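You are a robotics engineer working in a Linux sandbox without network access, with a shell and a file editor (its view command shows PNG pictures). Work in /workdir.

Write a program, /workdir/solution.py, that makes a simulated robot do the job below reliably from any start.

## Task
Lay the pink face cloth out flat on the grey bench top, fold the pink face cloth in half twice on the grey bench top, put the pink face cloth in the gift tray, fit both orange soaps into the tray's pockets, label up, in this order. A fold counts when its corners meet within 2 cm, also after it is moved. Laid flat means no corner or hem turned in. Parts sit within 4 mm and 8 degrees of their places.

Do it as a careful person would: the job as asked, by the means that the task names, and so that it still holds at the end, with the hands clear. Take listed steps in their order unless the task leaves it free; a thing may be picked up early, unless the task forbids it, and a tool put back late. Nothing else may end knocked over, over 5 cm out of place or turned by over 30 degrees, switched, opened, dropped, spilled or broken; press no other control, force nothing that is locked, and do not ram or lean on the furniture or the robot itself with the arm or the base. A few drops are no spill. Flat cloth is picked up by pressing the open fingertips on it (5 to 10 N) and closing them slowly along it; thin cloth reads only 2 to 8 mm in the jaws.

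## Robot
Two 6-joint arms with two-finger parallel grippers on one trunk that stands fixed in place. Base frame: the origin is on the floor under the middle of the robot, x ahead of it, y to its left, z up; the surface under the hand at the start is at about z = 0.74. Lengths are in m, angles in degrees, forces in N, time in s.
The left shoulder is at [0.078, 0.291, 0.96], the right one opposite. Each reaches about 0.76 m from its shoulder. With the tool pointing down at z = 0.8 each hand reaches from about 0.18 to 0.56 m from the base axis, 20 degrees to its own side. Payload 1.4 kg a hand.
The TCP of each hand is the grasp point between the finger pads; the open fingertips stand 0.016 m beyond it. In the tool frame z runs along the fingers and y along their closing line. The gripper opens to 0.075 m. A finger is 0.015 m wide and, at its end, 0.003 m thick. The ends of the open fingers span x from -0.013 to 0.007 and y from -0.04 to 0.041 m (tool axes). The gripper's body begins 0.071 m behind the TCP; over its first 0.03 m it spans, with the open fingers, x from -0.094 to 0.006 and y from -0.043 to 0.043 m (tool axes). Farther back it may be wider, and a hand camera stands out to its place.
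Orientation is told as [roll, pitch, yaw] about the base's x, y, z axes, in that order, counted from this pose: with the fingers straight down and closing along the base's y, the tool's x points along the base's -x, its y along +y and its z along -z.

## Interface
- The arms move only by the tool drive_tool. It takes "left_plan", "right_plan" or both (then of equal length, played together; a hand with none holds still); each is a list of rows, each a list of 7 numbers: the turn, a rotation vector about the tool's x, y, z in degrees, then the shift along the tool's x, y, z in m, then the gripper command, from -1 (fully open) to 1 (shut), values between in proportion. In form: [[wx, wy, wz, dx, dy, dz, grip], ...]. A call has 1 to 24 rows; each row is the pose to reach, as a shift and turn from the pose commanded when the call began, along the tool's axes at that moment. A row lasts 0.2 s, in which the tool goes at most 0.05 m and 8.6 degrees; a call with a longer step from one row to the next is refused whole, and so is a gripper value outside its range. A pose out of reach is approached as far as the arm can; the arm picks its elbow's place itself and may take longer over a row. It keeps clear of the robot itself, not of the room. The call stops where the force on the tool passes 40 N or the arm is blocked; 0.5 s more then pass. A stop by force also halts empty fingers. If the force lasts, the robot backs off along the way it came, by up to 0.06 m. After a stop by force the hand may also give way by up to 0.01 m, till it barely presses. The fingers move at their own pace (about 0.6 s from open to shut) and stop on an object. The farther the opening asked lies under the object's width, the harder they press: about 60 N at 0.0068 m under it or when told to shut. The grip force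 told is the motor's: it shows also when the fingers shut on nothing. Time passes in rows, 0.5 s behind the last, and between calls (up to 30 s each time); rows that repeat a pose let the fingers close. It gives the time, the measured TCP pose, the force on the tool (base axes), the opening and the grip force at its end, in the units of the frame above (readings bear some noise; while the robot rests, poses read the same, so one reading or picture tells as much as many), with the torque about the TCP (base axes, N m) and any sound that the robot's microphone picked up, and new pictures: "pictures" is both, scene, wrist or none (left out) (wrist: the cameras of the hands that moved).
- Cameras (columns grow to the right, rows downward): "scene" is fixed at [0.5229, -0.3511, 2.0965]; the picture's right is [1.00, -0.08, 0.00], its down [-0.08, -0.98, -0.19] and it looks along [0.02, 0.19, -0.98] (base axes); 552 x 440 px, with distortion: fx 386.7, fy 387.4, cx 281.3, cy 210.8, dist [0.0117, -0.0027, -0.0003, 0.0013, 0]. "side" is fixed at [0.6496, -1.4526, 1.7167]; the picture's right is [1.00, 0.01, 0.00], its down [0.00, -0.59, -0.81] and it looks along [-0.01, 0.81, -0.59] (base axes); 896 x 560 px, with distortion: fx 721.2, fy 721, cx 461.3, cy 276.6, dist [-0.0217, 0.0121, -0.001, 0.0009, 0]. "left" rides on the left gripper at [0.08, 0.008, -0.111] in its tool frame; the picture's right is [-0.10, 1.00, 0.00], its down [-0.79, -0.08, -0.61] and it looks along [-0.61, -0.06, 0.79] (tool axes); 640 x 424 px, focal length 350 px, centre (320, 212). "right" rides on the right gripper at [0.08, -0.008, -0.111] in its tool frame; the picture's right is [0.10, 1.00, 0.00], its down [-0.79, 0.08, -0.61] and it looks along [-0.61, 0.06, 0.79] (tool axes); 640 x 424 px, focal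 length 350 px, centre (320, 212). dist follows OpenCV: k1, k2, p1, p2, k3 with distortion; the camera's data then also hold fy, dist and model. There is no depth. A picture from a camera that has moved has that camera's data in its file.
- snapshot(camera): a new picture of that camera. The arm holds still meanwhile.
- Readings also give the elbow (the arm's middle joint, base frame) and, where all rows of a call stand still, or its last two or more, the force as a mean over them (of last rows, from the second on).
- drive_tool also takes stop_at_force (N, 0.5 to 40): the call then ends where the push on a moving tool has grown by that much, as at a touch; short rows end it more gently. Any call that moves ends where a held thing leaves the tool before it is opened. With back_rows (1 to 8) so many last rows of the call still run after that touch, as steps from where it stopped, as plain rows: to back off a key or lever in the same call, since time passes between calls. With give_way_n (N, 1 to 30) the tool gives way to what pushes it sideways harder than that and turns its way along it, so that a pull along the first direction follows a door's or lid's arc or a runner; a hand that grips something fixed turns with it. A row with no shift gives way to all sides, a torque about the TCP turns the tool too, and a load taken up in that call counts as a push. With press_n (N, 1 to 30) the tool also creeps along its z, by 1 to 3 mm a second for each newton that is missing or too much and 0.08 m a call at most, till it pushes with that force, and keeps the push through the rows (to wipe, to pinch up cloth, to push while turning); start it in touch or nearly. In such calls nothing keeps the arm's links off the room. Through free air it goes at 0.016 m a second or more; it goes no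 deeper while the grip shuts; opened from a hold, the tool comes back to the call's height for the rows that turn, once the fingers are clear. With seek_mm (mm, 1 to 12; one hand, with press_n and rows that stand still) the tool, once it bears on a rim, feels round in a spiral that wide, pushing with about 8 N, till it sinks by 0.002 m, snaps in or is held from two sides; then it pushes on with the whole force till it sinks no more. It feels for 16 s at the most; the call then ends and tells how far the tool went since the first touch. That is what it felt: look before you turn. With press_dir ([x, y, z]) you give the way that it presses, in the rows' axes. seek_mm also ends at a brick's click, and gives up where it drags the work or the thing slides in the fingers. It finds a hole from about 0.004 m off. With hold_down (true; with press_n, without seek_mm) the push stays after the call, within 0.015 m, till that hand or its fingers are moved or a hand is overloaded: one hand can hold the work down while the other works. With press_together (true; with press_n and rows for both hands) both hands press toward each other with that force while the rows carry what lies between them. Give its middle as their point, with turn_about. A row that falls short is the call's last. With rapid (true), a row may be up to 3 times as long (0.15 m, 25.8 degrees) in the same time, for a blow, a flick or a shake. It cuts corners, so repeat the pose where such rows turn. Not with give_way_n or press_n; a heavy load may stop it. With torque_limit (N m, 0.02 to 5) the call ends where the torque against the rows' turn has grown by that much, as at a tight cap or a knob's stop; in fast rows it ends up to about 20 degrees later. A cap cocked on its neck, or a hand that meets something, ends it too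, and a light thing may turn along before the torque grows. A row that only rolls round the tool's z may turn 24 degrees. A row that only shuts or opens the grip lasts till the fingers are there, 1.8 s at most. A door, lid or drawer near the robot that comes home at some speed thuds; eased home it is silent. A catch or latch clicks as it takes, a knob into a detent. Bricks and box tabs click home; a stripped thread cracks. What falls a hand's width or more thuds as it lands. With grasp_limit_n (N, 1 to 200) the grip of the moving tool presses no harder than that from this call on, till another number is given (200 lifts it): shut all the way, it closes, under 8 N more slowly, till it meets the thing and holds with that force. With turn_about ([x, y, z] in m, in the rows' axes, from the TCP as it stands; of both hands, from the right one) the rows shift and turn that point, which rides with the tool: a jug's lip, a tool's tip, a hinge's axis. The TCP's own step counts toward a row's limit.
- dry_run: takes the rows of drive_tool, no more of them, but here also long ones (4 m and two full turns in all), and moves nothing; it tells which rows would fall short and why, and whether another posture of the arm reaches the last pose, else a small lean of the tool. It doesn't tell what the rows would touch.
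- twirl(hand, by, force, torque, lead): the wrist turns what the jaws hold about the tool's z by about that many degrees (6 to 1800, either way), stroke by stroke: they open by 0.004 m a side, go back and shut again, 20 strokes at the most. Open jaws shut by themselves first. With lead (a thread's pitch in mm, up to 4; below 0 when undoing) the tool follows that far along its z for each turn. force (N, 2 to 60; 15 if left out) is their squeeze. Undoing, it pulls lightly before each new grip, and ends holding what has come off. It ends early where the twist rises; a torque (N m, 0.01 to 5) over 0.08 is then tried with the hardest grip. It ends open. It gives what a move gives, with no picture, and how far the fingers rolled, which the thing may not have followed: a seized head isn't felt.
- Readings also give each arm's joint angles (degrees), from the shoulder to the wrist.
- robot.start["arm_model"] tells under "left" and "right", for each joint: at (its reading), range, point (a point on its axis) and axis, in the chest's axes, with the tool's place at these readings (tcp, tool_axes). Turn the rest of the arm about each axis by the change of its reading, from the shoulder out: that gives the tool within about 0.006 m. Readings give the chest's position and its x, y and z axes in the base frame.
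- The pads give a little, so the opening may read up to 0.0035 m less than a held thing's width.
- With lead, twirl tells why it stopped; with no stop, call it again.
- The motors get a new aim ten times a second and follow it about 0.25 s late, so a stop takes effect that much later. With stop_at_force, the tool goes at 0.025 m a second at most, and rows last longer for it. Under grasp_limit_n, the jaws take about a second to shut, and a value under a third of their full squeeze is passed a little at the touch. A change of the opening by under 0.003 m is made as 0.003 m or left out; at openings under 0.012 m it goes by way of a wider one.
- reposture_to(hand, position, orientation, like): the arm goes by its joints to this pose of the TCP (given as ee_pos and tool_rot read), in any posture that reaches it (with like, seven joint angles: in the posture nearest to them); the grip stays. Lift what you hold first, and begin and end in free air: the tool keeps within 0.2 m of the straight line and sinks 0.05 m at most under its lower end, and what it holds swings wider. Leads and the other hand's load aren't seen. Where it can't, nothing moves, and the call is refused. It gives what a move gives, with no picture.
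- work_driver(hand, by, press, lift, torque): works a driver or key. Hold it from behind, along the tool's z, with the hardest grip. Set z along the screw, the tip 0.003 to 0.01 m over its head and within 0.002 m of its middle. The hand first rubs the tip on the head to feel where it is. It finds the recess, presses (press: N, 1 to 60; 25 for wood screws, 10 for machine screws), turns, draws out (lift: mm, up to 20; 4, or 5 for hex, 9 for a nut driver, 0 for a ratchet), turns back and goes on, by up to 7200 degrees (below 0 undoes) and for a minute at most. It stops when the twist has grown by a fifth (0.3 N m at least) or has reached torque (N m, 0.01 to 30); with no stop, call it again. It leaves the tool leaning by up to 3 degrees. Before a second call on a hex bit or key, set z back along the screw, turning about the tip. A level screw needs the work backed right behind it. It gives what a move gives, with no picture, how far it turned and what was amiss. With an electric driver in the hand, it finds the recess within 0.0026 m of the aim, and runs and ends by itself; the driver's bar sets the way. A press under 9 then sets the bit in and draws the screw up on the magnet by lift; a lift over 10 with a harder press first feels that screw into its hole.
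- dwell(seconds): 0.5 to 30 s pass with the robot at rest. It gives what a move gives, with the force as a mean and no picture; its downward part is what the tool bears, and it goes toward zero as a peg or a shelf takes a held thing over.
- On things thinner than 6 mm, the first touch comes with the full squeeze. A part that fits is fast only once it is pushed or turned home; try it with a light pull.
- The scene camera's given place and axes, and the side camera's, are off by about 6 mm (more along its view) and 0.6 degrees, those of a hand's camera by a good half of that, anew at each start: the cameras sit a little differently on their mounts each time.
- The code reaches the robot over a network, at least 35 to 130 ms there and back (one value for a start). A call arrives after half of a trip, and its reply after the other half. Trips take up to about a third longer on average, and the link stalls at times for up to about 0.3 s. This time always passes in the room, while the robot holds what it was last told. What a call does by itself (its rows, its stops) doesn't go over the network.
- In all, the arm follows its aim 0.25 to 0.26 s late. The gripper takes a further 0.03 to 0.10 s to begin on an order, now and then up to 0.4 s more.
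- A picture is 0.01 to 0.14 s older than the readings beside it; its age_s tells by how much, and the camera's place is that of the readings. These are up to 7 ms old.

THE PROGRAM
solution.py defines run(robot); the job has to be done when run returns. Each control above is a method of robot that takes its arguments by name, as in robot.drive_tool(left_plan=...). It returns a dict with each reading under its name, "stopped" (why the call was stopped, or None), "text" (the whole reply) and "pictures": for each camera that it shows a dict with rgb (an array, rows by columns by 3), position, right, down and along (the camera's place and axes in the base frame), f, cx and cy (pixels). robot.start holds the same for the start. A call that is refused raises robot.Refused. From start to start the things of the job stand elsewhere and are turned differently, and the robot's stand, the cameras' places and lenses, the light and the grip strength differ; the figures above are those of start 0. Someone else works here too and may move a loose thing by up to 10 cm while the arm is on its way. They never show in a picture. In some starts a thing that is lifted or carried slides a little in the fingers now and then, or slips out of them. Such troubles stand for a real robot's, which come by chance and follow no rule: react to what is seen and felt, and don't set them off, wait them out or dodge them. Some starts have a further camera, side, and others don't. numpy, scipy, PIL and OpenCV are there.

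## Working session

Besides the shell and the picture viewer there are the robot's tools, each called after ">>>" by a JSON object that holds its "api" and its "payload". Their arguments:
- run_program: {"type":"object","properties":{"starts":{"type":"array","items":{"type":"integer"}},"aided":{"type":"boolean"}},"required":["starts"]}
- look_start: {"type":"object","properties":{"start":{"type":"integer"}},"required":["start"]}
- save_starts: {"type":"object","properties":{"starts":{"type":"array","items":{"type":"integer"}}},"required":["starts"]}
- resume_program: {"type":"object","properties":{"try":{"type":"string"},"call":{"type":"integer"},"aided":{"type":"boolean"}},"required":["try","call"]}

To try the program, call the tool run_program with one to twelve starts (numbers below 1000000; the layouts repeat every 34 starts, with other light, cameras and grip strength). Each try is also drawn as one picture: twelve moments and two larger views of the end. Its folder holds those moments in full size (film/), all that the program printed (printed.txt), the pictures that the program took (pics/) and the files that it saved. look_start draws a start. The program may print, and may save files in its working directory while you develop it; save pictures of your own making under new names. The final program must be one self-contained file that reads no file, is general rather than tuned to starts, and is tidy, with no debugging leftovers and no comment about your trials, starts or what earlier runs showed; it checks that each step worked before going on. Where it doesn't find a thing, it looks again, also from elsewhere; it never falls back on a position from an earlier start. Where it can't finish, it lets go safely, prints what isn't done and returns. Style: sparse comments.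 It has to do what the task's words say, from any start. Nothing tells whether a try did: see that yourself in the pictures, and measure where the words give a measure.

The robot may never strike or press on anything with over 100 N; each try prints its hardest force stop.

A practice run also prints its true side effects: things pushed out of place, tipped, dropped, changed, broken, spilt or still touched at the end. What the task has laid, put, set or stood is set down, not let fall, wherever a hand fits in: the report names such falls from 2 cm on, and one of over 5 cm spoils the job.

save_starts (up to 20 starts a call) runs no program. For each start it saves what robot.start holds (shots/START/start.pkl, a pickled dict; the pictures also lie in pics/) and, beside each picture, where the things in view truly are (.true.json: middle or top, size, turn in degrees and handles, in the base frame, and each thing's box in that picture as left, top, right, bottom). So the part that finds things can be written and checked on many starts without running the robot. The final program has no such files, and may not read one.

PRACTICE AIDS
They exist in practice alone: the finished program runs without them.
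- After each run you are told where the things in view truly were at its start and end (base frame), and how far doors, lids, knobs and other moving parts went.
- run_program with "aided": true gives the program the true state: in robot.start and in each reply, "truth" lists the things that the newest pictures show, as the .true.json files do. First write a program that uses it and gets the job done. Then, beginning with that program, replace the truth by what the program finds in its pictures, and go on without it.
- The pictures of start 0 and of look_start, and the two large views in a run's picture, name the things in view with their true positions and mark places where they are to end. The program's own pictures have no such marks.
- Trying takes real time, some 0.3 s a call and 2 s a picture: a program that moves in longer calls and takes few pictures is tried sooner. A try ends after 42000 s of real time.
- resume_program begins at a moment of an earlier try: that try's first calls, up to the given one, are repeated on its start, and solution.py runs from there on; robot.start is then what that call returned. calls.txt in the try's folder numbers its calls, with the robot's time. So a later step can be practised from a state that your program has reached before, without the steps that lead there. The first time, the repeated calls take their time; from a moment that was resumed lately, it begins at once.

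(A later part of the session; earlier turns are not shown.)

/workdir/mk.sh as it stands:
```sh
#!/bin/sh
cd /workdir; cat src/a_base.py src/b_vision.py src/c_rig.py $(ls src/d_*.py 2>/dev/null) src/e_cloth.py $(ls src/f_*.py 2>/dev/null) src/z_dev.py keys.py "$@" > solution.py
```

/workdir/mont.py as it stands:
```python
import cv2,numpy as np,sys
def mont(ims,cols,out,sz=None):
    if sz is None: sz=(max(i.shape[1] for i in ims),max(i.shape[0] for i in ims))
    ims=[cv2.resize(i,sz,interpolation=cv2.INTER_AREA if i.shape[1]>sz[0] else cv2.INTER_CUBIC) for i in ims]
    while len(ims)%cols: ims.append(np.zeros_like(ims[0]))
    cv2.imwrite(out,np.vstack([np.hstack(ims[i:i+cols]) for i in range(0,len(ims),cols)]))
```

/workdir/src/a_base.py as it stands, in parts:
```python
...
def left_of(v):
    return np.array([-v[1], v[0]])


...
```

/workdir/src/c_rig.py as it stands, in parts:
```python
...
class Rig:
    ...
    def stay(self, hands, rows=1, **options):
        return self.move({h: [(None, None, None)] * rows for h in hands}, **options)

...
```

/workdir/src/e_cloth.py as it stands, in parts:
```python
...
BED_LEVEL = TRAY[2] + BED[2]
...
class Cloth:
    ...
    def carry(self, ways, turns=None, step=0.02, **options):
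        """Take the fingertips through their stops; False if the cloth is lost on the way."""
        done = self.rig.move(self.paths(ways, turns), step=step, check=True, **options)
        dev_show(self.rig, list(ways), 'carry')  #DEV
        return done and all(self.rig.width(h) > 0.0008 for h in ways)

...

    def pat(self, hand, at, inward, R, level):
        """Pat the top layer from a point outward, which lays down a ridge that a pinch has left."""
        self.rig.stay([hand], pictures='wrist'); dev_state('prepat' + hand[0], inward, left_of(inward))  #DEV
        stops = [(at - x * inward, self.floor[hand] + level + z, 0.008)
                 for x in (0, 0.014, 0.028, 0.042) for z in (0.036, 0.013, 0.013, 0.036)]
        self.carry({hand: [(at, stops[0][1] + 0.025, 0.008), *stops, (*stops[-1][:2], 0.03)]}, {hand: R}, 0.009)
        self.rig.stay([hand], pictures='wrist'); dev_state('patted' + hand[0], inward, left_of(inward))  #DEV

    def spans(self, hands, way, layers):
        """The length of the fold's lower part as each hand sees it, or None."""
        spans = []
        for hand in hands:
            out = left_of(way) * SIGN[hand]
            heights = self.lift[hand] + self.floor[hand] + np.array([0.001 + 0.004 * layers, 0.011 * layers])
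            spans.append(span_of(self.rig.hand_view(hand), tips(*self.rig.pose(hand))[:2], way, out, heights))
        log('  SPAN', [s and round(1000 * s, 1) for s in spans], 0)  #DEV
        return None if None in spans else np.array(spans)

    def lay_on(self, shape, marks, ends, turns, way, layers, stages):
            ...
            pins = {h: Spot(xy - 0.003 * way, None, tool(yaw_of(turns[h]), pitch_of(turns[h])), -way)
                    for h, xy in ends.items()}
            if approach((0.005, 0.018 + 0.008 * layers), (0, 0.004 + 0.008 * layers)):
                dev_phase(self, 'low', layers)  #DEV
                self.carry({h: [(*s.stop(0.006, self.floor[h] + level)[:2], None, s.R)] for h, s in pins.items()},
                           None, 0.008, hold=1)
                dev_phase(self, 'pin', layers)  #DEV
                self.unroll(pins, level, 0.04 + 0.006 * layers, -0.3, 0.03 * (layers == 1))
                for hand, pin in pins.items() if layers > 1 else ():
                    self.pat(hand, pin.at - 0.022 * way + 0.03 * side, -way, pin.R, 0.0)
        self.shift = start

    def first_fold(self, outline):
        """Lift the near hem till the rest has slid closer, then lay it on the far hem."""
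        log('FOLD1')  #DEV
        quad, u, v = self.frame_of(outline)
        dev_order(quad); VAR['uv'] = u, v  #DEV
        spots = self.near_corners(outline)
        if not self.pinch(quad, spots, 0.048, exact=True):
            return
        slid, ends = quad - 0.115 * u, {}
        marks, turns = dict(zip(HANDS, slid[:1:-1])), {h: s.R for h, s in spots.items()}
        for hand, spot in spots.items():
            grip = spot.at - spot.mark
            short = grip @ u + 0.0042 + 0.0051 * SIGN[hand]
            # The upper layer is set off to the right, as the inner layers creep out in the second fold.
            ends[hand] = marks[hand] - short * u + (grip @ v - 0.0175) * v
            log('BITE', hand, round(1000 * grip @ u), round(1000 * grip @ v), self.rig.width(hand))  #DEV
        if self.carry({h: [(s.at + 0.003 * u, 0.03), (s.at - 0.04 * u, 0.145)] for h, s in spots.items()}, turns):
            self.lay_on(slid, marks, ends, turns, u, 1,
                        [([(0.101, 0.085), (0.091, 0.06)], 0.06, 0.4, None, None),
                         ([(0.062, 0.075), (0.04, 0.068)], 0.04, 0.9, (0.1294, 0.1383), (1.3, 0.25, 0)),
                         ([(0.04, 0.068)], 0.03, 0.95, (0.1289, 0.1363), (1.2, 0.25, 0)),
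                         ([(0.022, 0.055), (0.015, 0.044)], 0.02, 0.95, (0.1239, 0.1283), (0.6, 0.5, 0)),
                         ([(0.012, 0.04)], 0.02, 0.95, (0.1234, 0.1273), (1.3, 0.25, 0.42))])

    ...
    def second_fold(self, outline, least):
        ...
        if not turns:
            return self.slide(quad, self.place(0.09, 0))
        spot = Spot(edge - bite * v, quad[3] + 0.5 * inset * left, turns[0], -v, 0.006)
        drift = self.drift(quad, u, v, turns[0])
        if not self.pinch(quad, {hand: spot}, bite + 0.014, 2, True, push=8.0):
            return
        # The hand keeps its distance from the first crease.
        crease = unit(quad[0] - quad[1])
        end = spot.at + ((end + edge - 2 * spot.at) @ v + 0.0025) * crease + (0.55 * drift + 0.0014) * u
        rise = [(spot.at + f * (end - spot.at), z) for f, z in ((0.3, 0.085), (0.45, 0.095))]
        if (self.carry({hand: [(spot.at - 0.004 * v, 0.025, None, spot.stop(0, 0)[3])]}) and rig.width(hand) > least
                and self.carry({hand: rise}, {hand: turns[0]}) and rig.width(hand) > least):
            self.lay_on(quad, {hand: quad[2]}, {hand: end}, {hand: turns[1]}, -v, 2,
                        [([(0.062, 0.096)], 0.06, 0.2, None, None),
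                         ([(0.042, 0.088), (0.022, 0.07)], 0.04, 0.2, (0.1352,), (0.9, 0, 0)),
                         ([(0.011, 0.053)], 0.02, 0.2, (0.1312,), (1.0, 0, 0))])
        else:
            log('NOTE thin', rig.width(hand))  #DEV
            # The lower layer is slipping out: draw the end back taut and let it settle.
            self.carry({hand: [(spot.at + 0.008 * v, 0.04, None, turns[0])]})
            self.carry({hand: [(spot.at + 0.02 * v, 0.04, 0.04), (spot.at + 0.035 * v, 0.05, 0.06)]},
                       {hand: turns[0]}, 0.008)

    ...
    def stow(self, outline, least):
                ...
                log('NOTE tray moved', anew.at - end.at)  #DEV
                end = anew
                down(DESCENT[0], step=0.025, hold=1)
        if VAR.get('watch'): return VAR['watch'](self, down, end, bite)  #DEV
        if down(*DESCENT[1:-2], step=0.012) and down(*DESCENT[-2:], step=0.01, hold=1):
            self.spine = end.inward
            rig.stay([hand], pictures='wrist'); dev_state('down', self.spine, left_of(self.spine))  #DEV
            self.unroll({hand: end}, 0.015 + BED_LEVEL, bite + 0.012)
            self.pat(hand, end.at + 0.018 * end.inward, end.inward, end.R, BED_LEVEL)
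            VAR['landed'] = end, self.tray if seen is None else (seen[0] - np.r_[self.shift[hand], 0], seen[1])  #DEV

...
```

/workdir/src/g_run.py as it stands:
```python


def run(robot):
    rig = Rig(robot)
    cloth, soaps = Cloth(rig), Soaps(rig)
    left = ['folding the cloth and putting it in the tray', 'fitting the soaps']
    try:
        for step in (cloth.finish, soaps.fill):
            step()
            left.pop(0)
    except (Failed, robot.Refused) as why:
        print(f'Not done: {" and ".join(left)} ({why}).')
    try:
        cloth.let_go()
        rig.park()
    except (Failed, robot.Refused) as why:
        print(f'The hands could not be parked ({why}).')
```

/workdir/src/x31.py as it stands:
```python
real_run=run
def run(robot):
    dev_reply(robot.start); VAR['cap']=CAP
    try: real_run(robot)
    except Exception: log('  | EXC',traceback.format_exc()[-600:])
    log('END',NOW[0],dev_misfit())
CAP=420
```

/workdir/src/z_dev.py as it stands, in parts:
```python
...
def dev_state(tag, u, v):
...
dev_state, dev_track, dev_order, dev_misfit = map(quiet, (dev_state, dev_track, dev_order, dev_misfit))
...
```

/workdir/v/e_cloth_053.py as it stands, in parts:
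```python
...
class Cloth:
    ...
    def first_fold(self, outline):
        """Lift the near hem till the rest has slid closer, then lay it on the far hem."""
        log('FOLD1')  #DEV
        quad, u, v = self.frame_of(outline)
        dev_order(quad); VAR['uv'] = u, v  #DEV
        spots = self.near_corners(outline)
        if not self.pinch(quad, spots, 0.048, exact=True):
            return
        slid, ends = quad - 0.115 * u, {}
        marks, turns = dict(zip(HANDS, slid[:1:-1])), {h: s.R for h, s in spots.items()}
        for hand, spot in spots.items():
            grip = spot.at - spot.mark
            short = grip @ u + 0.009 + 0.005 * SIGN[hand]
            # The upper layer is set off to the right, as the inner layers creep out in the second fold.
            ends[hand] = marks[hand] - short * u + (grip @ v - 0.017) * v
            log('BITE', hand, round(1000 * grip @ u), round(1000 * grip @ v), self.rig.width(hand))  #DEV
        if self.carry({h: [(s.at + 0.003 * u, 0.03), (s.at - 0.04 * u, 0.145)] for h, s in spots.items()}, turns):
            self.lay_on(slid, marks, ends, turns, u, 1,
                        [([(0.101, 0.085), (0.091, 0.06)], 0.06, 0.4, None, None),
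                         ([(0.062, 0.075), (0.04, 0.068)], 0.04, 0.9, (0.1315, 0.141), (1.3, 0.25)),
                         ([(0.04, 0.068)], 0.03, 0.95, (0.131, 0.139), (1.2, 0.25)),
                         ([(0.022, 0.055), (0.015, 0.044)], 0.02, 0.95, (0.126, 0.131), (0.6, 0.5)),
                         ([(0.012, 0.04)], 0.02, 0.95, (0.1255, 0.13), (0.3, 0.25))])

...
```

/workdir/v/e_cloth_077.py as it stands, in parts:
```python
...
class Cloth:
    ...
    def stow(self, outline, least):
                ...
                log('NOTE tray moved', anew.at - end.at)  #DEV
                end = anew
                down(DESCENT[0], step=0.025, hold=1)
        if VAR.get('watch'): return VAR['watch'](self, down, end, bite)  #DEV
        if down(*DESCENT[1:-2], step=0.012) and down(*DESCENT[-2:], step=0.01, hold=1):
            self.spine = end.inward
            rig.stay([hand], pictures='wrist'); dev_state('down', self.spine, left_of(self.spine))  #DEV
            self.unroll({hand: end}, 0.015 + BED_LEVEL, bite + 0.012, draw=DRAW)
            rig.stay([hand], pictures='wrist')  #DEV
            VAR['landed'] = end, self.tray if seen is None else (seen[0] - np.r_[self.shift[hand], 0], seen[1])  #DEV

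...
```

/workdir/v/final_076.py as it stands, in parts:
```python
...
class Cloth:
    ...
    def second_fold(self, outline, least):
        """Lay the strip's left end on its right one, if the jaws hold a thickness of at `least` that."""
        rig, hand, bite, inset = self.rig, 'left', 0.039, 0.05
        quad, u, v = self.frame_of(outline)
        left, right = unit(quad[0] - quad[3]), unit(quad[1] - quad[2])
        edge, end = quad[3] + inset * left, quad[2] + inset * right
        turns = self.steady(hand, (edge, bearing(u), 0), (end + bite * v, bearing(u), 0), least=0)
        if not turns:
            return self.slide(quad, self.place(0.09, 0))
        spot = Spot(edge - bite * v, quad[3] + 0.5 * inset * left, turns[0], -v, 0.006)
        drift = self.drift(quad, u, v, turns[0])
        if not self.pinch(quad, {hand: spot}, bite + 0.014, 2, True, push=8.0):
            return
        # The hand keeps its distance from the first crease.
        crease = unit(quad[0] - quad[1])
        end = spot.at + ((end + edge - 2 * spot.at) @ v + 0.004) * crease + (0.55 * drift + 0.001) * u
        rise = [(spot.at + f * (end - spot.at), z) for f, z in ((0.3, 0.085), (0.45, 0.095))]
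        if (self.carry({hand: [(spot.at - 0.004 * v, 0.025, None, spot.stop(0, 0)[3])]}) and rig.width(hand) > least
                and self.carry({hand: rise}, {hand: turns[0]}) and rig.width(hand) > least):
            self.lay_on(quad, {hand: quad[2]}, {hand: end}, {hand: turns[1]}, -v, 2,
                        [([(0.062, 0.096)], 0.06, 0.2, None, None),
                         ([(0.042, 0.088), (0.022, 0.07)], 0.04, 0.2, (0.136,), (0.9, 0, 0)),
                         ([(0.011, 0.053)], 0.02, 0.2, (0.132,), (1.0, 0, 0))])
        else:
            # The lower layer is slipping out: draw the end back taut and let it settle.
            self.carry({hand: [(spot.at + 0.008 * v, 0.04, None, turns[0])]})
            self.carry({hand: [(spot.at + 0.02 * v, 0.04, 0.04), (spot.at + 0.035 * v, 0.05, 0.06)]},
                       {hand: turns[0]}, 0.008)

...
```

```bash
cd /workdir && python3 q.py 079; for d in runs/079_start*; do echo $d; grep -E "^ST (prepat|patted|fold2|stow)" $d/log.txt | cut -c1-110; done; grep -B6 -A3 "stopped in" runs/079_start863/log.txt | cut -c1-220
```

```text
079_851 f1   4 -11   5 -13 |f2 -11  -4 -11   2   3   2 m16 |d   1  -1   0   1   3  -5 M18 |held   1  -8  -7   0  -5  -1 w11.2 ez10 ar0.270
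079_852 f1   0 -14  -8 -12 |f2 -11   0 -34   9 -11   2 m35 |d   0 -11  10 -12  -3 -15 M24 |held  -1   2   2  12  -8   5 w9.4 ez5 ar0.274 -:level right 
079_854 f1   8 -14   5 -15 |f2 -11  -6 -10  -2   1   7 m18 |d   3  -2  -4  -2  -2  -7 M14 |held  -4  -6  -7   0 -19   6 w11.0 ez8 ar0.261 1:again
079_856 f1   0 -16   4 -17 |f2 -14   4 -13   2   1   2 m14 |d   2   0  -2   2  -3  -5 M16 |held  -6   0 -13   2 -17   2 w9.9 ez9 ar0.277 -:level right  W:again W:again
079_858 f1  -3 -14  -1 -16 |f2 -13   4  -7   0  -7   7 m14 |d   1   4   3  -3   4  -5 M14 |held  -4   4 -22   0 -20   7 w10.6 ez1 ar0.259
079_860 f1   5 -10   6 -12 |f2 -11  -5 -13  -2  -7   3 m13 |d  -1   0   0   0  -1  -4 M13 |held   0  -9  -7  -7 -10  -2 w11.0 ez8 ar0.263
079_861 f1   5  -8   2 -11 |f2 -10  -5  -6 -10   5 -10 m15 |d   0  -1  -2  -2   2  -9 M21 |held  -7  -7 -16  -9 -20  -9 w10.1 ez3 ar0.270
079_863 f1  -1 -15  -5  -9 |f2 -12   0 -13   9  -1  10 m16 |d  -1   0  -4   2  -2  -6 M20 |held   3  -2  -8   4 -16  10 w10.3 ez4 ar0.261 1:stopped in r
079_864 f1  -2 -11   9 -15 |f2 -11   0 -10  -4   0   3 m12 |d  -2  -3  -6  -4  -9  -7 M18 |held  -4   1 -15  -3 -19   5 w9.8 ez3 ar0.271 W:again
079_866 f1  -2 -16  -4 -15 |f2 -16   3 -11   3  -8  13 m16 |d  -7   1 -10   0 -10 -11 M23 |held   6  -2 -10  -2  -8   3 w8.5 ez4 ar0.264
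079_870 f1  -2 -17   5 -22 |f2 -16   2 -10  -4  -4   0 m16 |d   5   2   3   2   4  -5 M14 |held  -7   4 -18   2 -19   1 w10.9 ez4 ar0.261
079_873 f1   5  -9   6 -17 |f2 -10  -4 -10  -3   3  -2 m13 |d  -2   1   1  -3  -3 -11 M15 |held  -9  -3 -18   1 -17   0 w10.4 ez8 ar0.260 -:level right  W:again
f1   [1.4, -12.9, 2.0, -14.5] [3.6, 2.9, 5.0, 3.3]
f2   [-12.2, -0.9, -12.3, 0.0, -2.1, 3.1] [2.0, 3.6, 6.9, 5.2, 4.9, 5.7]
d    [-0.1, -0.8, -0.9, -1.6, -1.7, -7.5] [2.9, 3.5, 4.9, 3.8, 4.4, 3.2]
fin  [-12.2, -1.8, -13.2, -1.6, -3.8, -4.4] [3.5, 5.5, 5.6, 5.9, 7.1, 6.8]
bed  [-78.6, 71.1, -83.9, 57.7] [5.0, 5.5, 9.0, 9.5]
fin CD [-9.5  2.8] [4.8 5. ] CB [-1.   0.2] [5.2 6.5] ok 9 of 12
runs/079_start851
ST prepatl B[-12, -4] C[-11, 2] D[3, 2] max=16 z [3, 10, 24, 23] A [-38, -467] top 45 t=195
ST pattedl B[-12, -3] C[-11, 2] D[3, 2] max=16 z [3, 9, 23, 22] A [-37, -467] top 45 t=206
ST fold2 B[-11, -4] C[-11, 2] D[3, 2] max=16 z [3, 9, 23, 22] A [-18, -468] top 45 t=212
ST prepatr B[-10, -4] C[-11, 3] D[6, -3] max=18 z [8, 9, 19, 27] A [-363, -467] top 46 t=250
ST pattedr B[-10, -5] C[-11, 3] D[6, -3] max=18 z [8, 10, 20, 26] A [-363, -467] top 47 t=261
ST stow B[-10, -5] C[-11, 3] D[6, -3] max=18 z [8, 10, 20, 26] A [-363, -467] top 47 t=265
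runs/079_start852
ST prepatl B[-10, 0] C[-33, 9] D[-11, 3] max=35 z [3, 7, 7, 22] A [0, -474] top 38 t=174
ST pattedl B[-11, 0] C[-33, 9] D[-11, 2] max=35 z [3, 7, 6, 23] A [0, -474] top 38 t=185
ST fold2 B[-11, 0] C[-34, 9] D[-11, 2] max=35 z [3, 7, 6, 23] A [11, -474] top 38 t=191
ST prepatr B[-3, -19] C[-17, -10] D[-11, -21] max=23 z [8, 21, 8, 34] A [-125, -658] top 44 t=230
ST pattedr B[-11, -11] C[-24, -3] D[-14, -13] max=24 z [8, 13, 8, 28] A [-125, -661] top 42 t=241
ST stow B[-11, -11] C[-24, -3] D[-14, -13] max=24 z [8, 13, 8, 28] A [-125, -661] top 42 t=246
runs/079_start854
ST prepatl B[-11, -6] C[-11, 1] D[0, 15] max=24 z [3, 8, 20, 24] A [-37, -501] top 40 t=179
ST pattedl B[-11, -6] C[-10, -1] D[1, 7] max=18 z [3, 9, 19, 24] A [-39, -503] top 40 t=190
ST fold2 B[-11, -6] C[-10, -2] D[1, 7] max=18 z [3, 9, 19, 24] A [-32, -504] top 40 t=196
ST prepatr B[-7, -8] C[-14, -3] D[-1, -2] max=14 z [8, 10, 13, 25] A [-329, -467] top 45 t=234
ST pattedr B[-8, -8] C[-14, -4] D[-1, 0] max=14 z [8, 10, 14, 25] A [-330, -466] top 46 t=246
ST stow B[-8, -8] C[-14, -4] D[-1, 0] max=14 z [8, 10, 14, 25] A [-330, -466] top 46 t=250
runs/079_start856
ST prepatl B[-14, 4] C[-13, 1] D[1, 2] max=15 z [3, 9, 18, 27] A [-73, -483] top 42 t=180
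ST pattedl B[-14, 4] C[-13, 2] D[1, 2] max=14 z [3, 8, 17, 26] A [-74, -483] top 42 t=192
ST fold2 B[-14, 4] C[-13, 2] D[1, 2] max=14 z [3, 8, 17, 26] A [-75, -483] top 42 t=198
ST prepatr B[-12, 5] C[-15, 4] D[-2, -3] max=16 z [8, 8, 17, 31] A [-406, -498] top 47 t=250
ST pattedr B[-12, 4] C[-15, 4] D[-2, -3] max=16 z [8, 8, 16, 29] A [-406, -498] top 46 t=261
ST stow B[-12, 4] C[-15, 4] D[-2, -3] max=16 z [8, 8, 16, 29] A [-406, -498] top 46 t=266
runs/079_start858
ST prepatl B[-14, 5] C[-8, 2] D[-4, 9] max=15 z [3, 7, 19, 28] A [-2, -459] top 40 t=160
ST pattedl B[-13, 5] C[-7, 0] D[-7, 7] max=14 z [3, 7, 18, 27] A [-4, -460] top 39 t=172
ST fold2 B[-13, 4] C[-7, 0] D[-7, 7] max=14 z [3, 7, 18, 27] A [8, -460] top 39 t=178
ST prepatr B[-13, 7] C[-5, -3] D[-3, 1] max=15 z [8, 8, 22, 29] A [-234, -642] top 46 t=218
ST pattedr B[-12, 8] C[-4, -3] D[-3, 2] max=14 z [8, 8, 22, 29] A [-235, -643] top 46 t=229
ST stow B[-12, 8] C[-4, -3] D[-3, 2] max=14 z [8, 8, 22, 29] A [-235, -643] top 46 t=232
runs/079_start860
ST prepatl B[-11, -4] C[-12, -1] D[-4, 4] max=12 z [3, 7, 19, 25] A [8, -459] top 45 t=196
ST pattedl B[-11, -4] C[-13, -2] D[-7, 3] max=13 z [3, 7, 18, 24] A [8, -459] top 44 t=208
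ST fold2 B[-11, -5] C[-13, -2] D[-7, 3] max=13 z [3, 7, 18, 24] A [12, -459] top 44 t=214
ST prepatr B[-12, -5] C[-13, -1] D[-7, -2] max=13 z [9, 8, 17, 29] A [262, -586] top 46 t=257
ST pattedr B[-12, -5] C[-13, -2] D[-8, -1] max=13 z [9, 9, 18, 27] A [262, -586] top 46 t=268
ST stow B[-12, -5] C[-13, -2] D[-8, -1] max=13 z [9, 9, 18, 27] A [262, -586] top 46 t=273
runs/079_start861
ST prepatl B[-10, -4] C[-7, -10] D[5, -8] max=15 z [3, 8, 21, 26] A [-59, -479] top 46 t=182
ST pattedl B[-10, -5] C[-7, -10] D[5, -10] max=15 z [3, 8, 20, 24] A [-59, -478] top 46 t=194
ST fold2 B[-10, -5] C[-6, -10] D[5, -10] max=15 z [3, 8, 20, 24] A [-37, -480] top 46 t=200
ST prepatr B[-10, -6] C[-10, -11] D[6, -18] max=20 z [8, 9, 17, 28] A [-464, -457] top 47 t=240
ST pattedr B[-10, -6] C[-8, -12] D[7, -19] max=21 z [8, 9, 16, 26] A [-465, -457] top 48 t=252
ST stow B[-10, -6] C[-8, -12] D[7, -19] max=21 z [8, 9, 16, 26] A [-465, -457] top 48 t=256
runs/079_start863
ST prepatl B[-12, 0] C[-12, 9] D[0, 10] max=16 z [3, 12, 25, 24] A [25, -457] top 42 t=163
ST pattedl B[-12, 0] C[-12, 9] D[0, 10] max=16 z [3, 11, 24, 24] A [25, -459] top 42 t=174
ST fold2 B[-12, 0] C[-13, 9] D[-1, 10] max=16 z [3, 11, 24, 24] A [38, -458] top 42 t=179
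ST prepatr B[-12, -1] C[-15, 8] D[-3, 2] max=17 z [8, 9, 18, 32] A [-280, -557] top 47 t=218
ST pattedr B[-13, 0] C[-17, 11] D[-3, 4] max=20 z [8, 8, 16, 29] A [-280, -558] top 47 t=229
ST stow B[-13, 0] C[-17, 11] D[-3, 4] max=20 z [8, 8, 16, 29] A [-280, -558] top 47 t=235
runs/079_start864
ST prepatl B[-11, 1] C[-10, -4] D[0, 4] max=12 z [3, 8, 19, 25] A [73, -473] top 43 t=164
ST pattedl B[-11, 0] C[-10, -4] D[0, 3] max=12 z [3, 8, 18, 24] A [71, -474] top 42 t=175
ST fold2 B[-11, 0] C[-10, -4] D[0, 3] max=12 z [3, 8, 18, 24] A [54, -476] top 42 t=181
ST prepatr B[-12, -1] C[-15, -8] D[-6, -4] max=17 z [8, 11, 22, 34] A [69, -794] top 45 t=226
ST pattedr B[-13, -3] C[-16, -8] D[-9, -4] max=18 z [8, 8, 15, 28] A [68, -795] top 42 t=237
ST stow B[-13, -3] C[-16, -8] D[-9, -4] max=18 z [8, 8, 15, 28] A [68, -795] top 42 t=241
runs/079_start866
ST prepatl B[-16, 2] C[-11, 4] D[-8, 16] max=17 z [3, 5, 18, 25] A [-14, -481] top 41 t=157
ST pattedl B[-16, 3] C[-11, 4] D[-8, 14] max=16 z [3, 6, 17, 25] A [-15, -483] top 41 t=168
ST fold2 B[-16, 3] C[-11, 3] D[-8, 13] max=16 z [3, 6, 17, 25] A [-4, -483] top 41 t=174
ST prepatr B[-17, 7] C[-20, 4] D[-17, 5] max=20 z [8, 8, 27, 35] A [305, -685] top 46 t=217
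ST pattedr B[-23, 4] C[-21, 3] D[-18, 2] max=23 z [8, 8, 20, 27] A [306, -687] top 43 t=228
ST stow B[-23, 4] C[-21, 3] D[-18, 2] max=23 z [8, 8, 20, 27] A [306, -687] top 43 t=231
runs/079_start870
ST prepatl B[-17, 4] C[-10, -3] D[-4, 1] max=17 z [3, 7, 17, 24] A [-13, -462] top 43 t=172
ST pattedl B[-16, 3] C[-10, -4] D[-4, 0] max=16 z [3, 7, 17, 24] A [-13, -461] top 43 t=183
ST fold2 B[-16, 2] C[-10, -4] D[-4, 0] max=16 z [3, 7, 17, 24] A [-5, -461] top 43 t=190
ST prepatr B[-11, 5] C[-7, -1] D[0, -5] max=14 z [8, 8, 18, 28] A [-366, -511] top 45 t=232
ST pattedr B[-11, 4] C[-7, -2] D[0, -5] max=14 z [8, 8, 18, 28] A [-366, -511] top 45 t=243
ST stow B[-11, 4] C[-7, -2] D[0, -5] max=14 z [8, 8, 18, 28] A [-366, -511] top 45 t=247
runs/079_start873
ST prepatl B[-11, -5] C[-10, -3] D[3, -2] max=14 z [3, 9, 19, 23] A [-54, -479] top 44 t=175
ST pattedl B[-10, -4] C[-10, -3] D[2, -3] max=13 z [3, 9, 18, 24] A [-55, -480] top 44 t=186
ST fold2 B[-10, -4] C[-10, -3] D[3, -2] max=13 z [3, 9, 18, 24] A [-31, -482] top 44 t=192
ST prepatr B[-11, -1] C[-10, -4] D[0, -11] max=15 z [8, 8, 19, 24] A [56, -715] top 49 t=237
ST pattedr B[-12, -3] C[-9, -6] D[0, -13] max=15 z [8, 8, 18, 24] A [55, -714] top 46 t=248
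ST stow B[-12, -3] C[-9, -6] D[0, -13] max=15 z [8, 8, 18, 24] A [55, -714] top 46 t=252
LOOK t=74/214 area=0.98 angles=[100, 93, 86, 92] open=0.97 top=0.75 oc=[[0.557, 0.307, 0.743], [0.294, 0.296, 0.745], [0.294, 0.042, 0.744], [0.557, 0.039, 0.743]]
FOLD1
  sight left [-3.  0.] [-19. -20.] 0.97
  sight right [-6. -4.] [-19. -14.] 0.95
  sight left [-1.  1.] [-22. -20.] 0.97
  sight right [ 1. -2.] [-25. -18.] 0.95
  | ['stopped in row 3 (left hand): the force on the tool passed its limit at 40 N (the readings are from after the stop); the commanded pose is now the measured one']
  touch   t=85 l p=[0.297 0.275 0.761] e=[0. 0. 0.] rot=[ 11. -13. -92.] F=[1. 1. 7.] w=0.0484 ff=0.0
  touch   t=85 r p=[0.301 0.047 0.763] e=[0. 0. 0.] rot=[-12. -13.  93.] F=[2. 2. 1.] w=0.0479 ff=0.0
  level left -2.7 -1.5
```

```bash
cd /workdir && sed -n '/^FOLD2/,/^STOW/p' runs/079_start852/log.txt | cut -c1-200; ls runs/079_start852/pics | tail -42 | grep png | tr '\n' ' '; cat mm.py
```

```text
FOLD2
  sight left [-6. -6.] [14.  3.] 0.97
  sight left [-3.  1.] [ 8. -3.] 0.97
  sight left [8. 1.] [ 5. -2.] 0.96
  sight left [-3.  2.] [13. -1.] 0.96
DRIFT -5.1
  sight left [-3.  5.] [10.  1.] 0.99
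  sight left [-3.  3.] [7. 6.] 0.99
  touch   t=149 l p=[0.398 0.29  0.76 ] e=[-1.8  2.5 -2.8] rot=[-14.   0.   3.] F=[-0. -1.  6.] w=0.0526 ff=0.0
  level left -4.2 -4.2
  touch   t=152 l p=[0.397 0.282 0.758] e=[-2.9 -2.8  5.1] rot=[-1.  0.  3.] F=[-0.  1. 10.] w=0.0526 ff=0.1
  sight left [1. 0.] [4. 9.] 0.97
  gauge l in=2.3 side=-3.4 level=7.0
  LEVEL l layers=2 bench=-1.7 step=4.6 trim=-2.6
  pinch   t=156 l p=[0.396 0.272 0.756] e=[-1.6 11.1  3.6] rot=[-17.   0.   3.] F=[-0.  4. 14.] w=0.0081 ff=24.6
  carry   t=157 l p=[0.395 0.257 0.774] e=[-3.2  0.9 -2.1] rot=[-18.   0.   3.] F=[-2.  1. -3.] w=0.0076 ff=22.7
  carry   t=159 l p=[0.4   0.168 0.846] e=[-2.5 -1.7 -0.6] rot=[-1.  0.  2.] F=[-8.  3. -1.] w=0.0074 ff=20.9
  carry   t=160 l p=[0.399 0.127 0.85 ] e=[-2.9 -0.5 -1.5] rot=[-0.  1.  2.] F=[-9.  5. -2.] w=0.0074 ff=21.2
  sight left [ 4. -9.] [4. 9.] 0.97
  ASIDE 0 [3.] 1
TR lay L tip [404, 97, 95] C [451, 104, 124] D [462, 130, 101] sh [5, -1] | R tip [179, -541, 173] B [477, 0, 17] A [479, 10, 3] sh [7, 10] top 124
  carry   t=163 l p=[0.403 0.077 0.825] e=[-2.6 -1.7 -1. ] rot=[-0.  0.  3.] F=[-8.  6. -0.] w=0.0074 ff=20.8
  sight left [2. 1.] [ 5. -0.] 0.97
  ASIDE 0 [3.] 1
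  SPAN [np.float64(128.0)] 0
TR lay L tip [407, 46, 69] C [454, 54, 98] D [465, 81, 75] sh [5, 0] | R tip [179, -541, 173] B [477, -1, 17] A [479, 10, 3] sh [7, 10] top 98
  carry   t=165 l p=[0.408 0.071 0.812] e=[ 1.4 -3.7  3.6] rot=[-1. -0.  3.] F=[1. 0. 4.] w=0.0074 ff=21.4
  sight left [1. 4.] [5. 1.] 0.98
  ASIDE 0 [2.] 0
  SPAN [np.float64(127.0)] 0
TR lay L tip [410, 44, 52] C [456, 50, 82] D [468, 75, 58] sh [5, 4] | R tip [179, -540, 173] B [478, -1, 16] A [479, 10, 3] sh [7, 10] top 82
  carry   t=168 l p=[0.406 0.07  0.776] e=[-0.6  3.   0.7] rot=[0. 0. 3.] F=[-7.  6.  3.] w=0.0074 ff=21.3
  carry   t=169 l p=[0.406 0.07  0.774] e=[-0.1  2.9  4.9] rot=[0. 0. 3.] F=[0. 2. 6.] w=0.0074 ff=21.2
  carry   t=172 l p=[0.405 0.055 0.777] e=[-2.2  4.1  1.6] rot=[-17.   0.   3.] F=[-8.  5.  3.] w=0.0517 ff=0.2
  carry   t=173 l p=[0.406 0.051 0.82 ] e=[-1.2  0.3 -3.1] rot=[-17.  -0.   3.] F=[ 0.  1. -4.] w=0.0517 ff=0.1
ST prepatl B[-10, 0] C[-33, 9] D[-11, 3] max=35 z [3, 7, 7, 22] A [0, -474] top 38 t=174
  carry   t=184 l p=[0.434 0.056 0.786] e=[-3.6  3.1 -5.5] rot=[1. 1. 3.] F=[-0.  1. -3.] w=0.0302 ff=0.0
ST pattedl B[-11, 0] C[-33, 9] D[-11, 2] max=35 z [3, 7, 6, 23] A [0, -474] top 38 t=185
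LOOK t=191/557 area=0.28 angles=[105, 94, 100, 110] open=0.28 top=0.778 oc=[[0.472, 0.024, 0.763], [0.466, 0.001, 0.746], [0.474, 0.024, 0.747], [0.473, 0.035, 0.743]]
ST fold2 B[-11, 0] C[-34, 9] D[-11, 2] max=35 z [3, 7, 6, 23] A [11, -474] top 38 t=191
STOW
123_left.png 126_left.png 128_left.png 132_left.png 137_left.png 146_left.png 149_left.png 154_left.png 163_left.png 169_left.png 173_scene.png 175_right.png 177_right.png 181_right.png 187_right.png 189_right.png 195_scene.png 200_right.png 205_right.png 210_right.png 214_scene.png import cv2,sys
from mont import mont
ims=[]
for a in sys.argv[2:]:
    run,*ns=a.split(',')
    for n in ns:
        import glob
        f=glob.glob(f'runs/{run}/pics/{n}*.png')[0]; im=cv2.imread(f)
        if 'scene' in f:
            import numpy as np
            h=cv2.cvtColor(im,cv2.COLOR_BGR2LAB)[...,1].astype(int); h=cv2.blur(h.astype(np.float32),(15,15)); y,x=np.unravel_index(h.argmax(),h.shape)
            im=cv2.resize(cv2.getRectSubPix(im,(150,100),(float(x),float(y))),(640,424),interpolation=cv2.INTER_CUBIC)
        elif 'side' not in f: im=im[::-1,::-1].copy()
        cv2.putText(im,run[4:]+' '+n,(3,24),0,0.8,(0,0,255),2); ims.append(im)
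mont(ims,int(sys.argv[1]),'v/m0.png',(400,265))
```

```bash
cd /workdir && python3 mm.py 3 079_start852,132,137,146,149,154,163,169,173,181
```

```text
(no output)
```

View /workdir/v/m0.png

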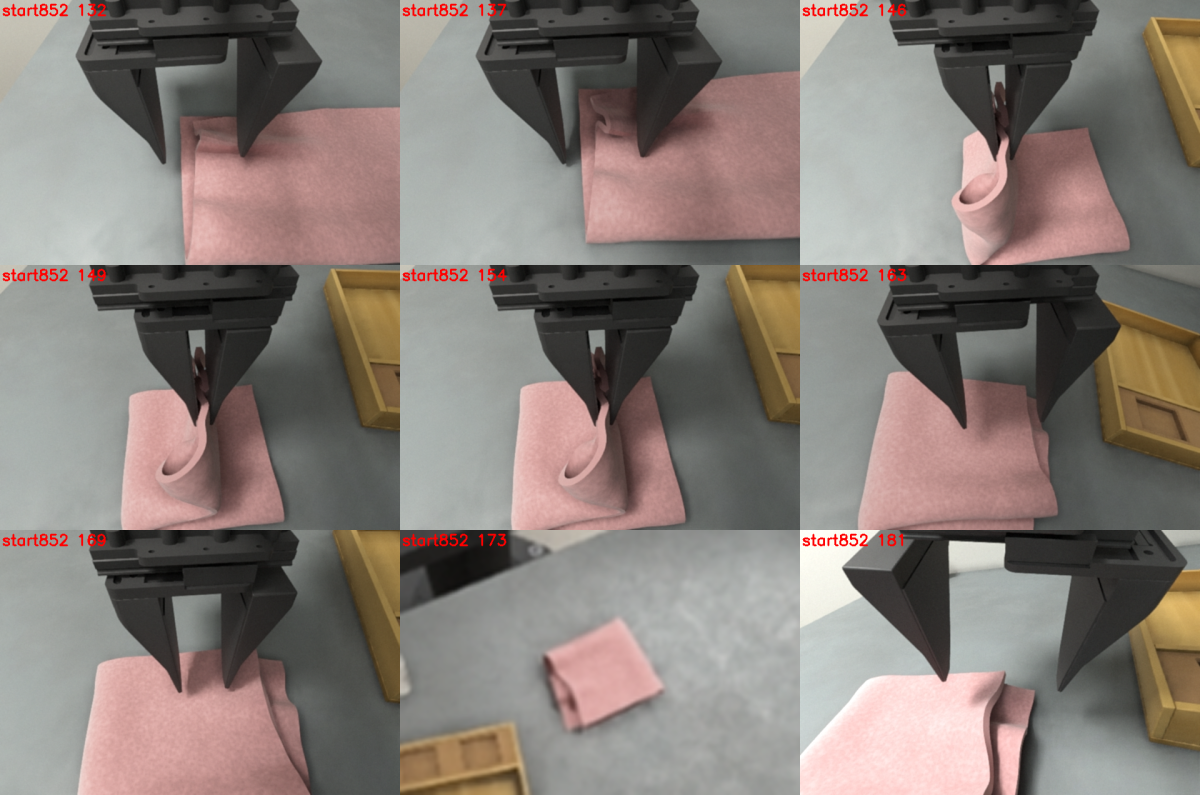

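```bash
cd /workdir && python3 - <<'E'
import re
s=open('src/e_cloth.py').read()
def rep(a,b):
    global s
    assert s.count(a)==1,(a,s.count(a)); s=s.replace(a,b)
i=s.index("    def pat(self"); j=s.index("    def spans(self")
s=s[:i]+'''    def pat(self, pins, aside, level):
        """Pat the top layer beside the pins from the inside out, which lays down a ridge that a pinch has left."""
        dev_pat(self, 'prepat', pins)  #DEV
        steps = [(x, z, 0.008) for x in (0.022, 0.008, -0.006, -0.02) for z in (0.023, 0, 0, 0.023)]
        steps = [(0.022, 0.048, 0.008), *steps, (-0.02, 0.03, 0.03)]
        self.carry({h: [(s.at + aside + x * s.inward, self.floor[h] + level + z, w, s.R) for x, z, w in steps]
                    for h, s in pins.items()}, None, 0.009)
        dev_pat(self, 'patted', pins)  #DEV

'''+s[j:]
rep("""                for hand, pin in pins.items() if layers > 1 else ():
                    self.pat(hand, pin.at - 0.022 * way + 0.03 * side, -way, pin.R, 0.0)
""","""                self.pat(pins, 0.03 * (layers - 1) * side, 0.008 * layers - 0.003)
""")
rep("""            self.pat(hand, end.at + 0.018 * end.inward, end.inward, end.R, BED_LEVEL)
""","""            rig.stay([hand], pictures='wrist')  #DEV
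""")
rep("(0.55 * drift + 0.0014)","0.55 * drift")
rep("@ v + 0.0025) * crease","@ v + 0.004) * crease")
rep("(0.1352,)","(0.1357,)");rep("(0.1312,)","(0.1317,)")
rep("(grip @ v - 0.0175)","(grip @ v - 0.017)")
open('src/e_cloth.py','w').write(s)
open('src/z_dev.py','a').write('''
def dev_pat(job, tag, pins):
    job.rig.stay(list(pins), pictures='wrist'); w = pins['left'].inward
    dev_state(tag + str(3 - len(pins)), *(VAR['uv'] if len(pins) == 2 else (w, left_of(w))))
''')
E
./mk.sh src/g_run.py src/x31.py && W=0.0104 SEQ="[0,1,2,3,4,4,6]" timeout 500 python3 fake.py 4 | tail -3; grep EXC -A12 log.txt | head -20; grep -n "FOLD\|STOW\|END\|prepat" log.txt
```

```text
Not done: fitting the soaps (a soap is not to be seen).
4 308.19999999999993
40:FOLD1
133:ST prepat1 B[-159, -7] C[-184, 128] D[-62, 124] max=225 z [3, 3, 6, 2] A [686, 123] top 53 t=119
139:FOLD2
181:ST prepat2 B[-7, 159] C[128, 185] D[124, 63] max=225 z [3, 3, 6, 2] A [121, -685] top 53 t=192
186:STOW
225:END 308.19999999999993  tray [0.444, -0.238] -79.0
```

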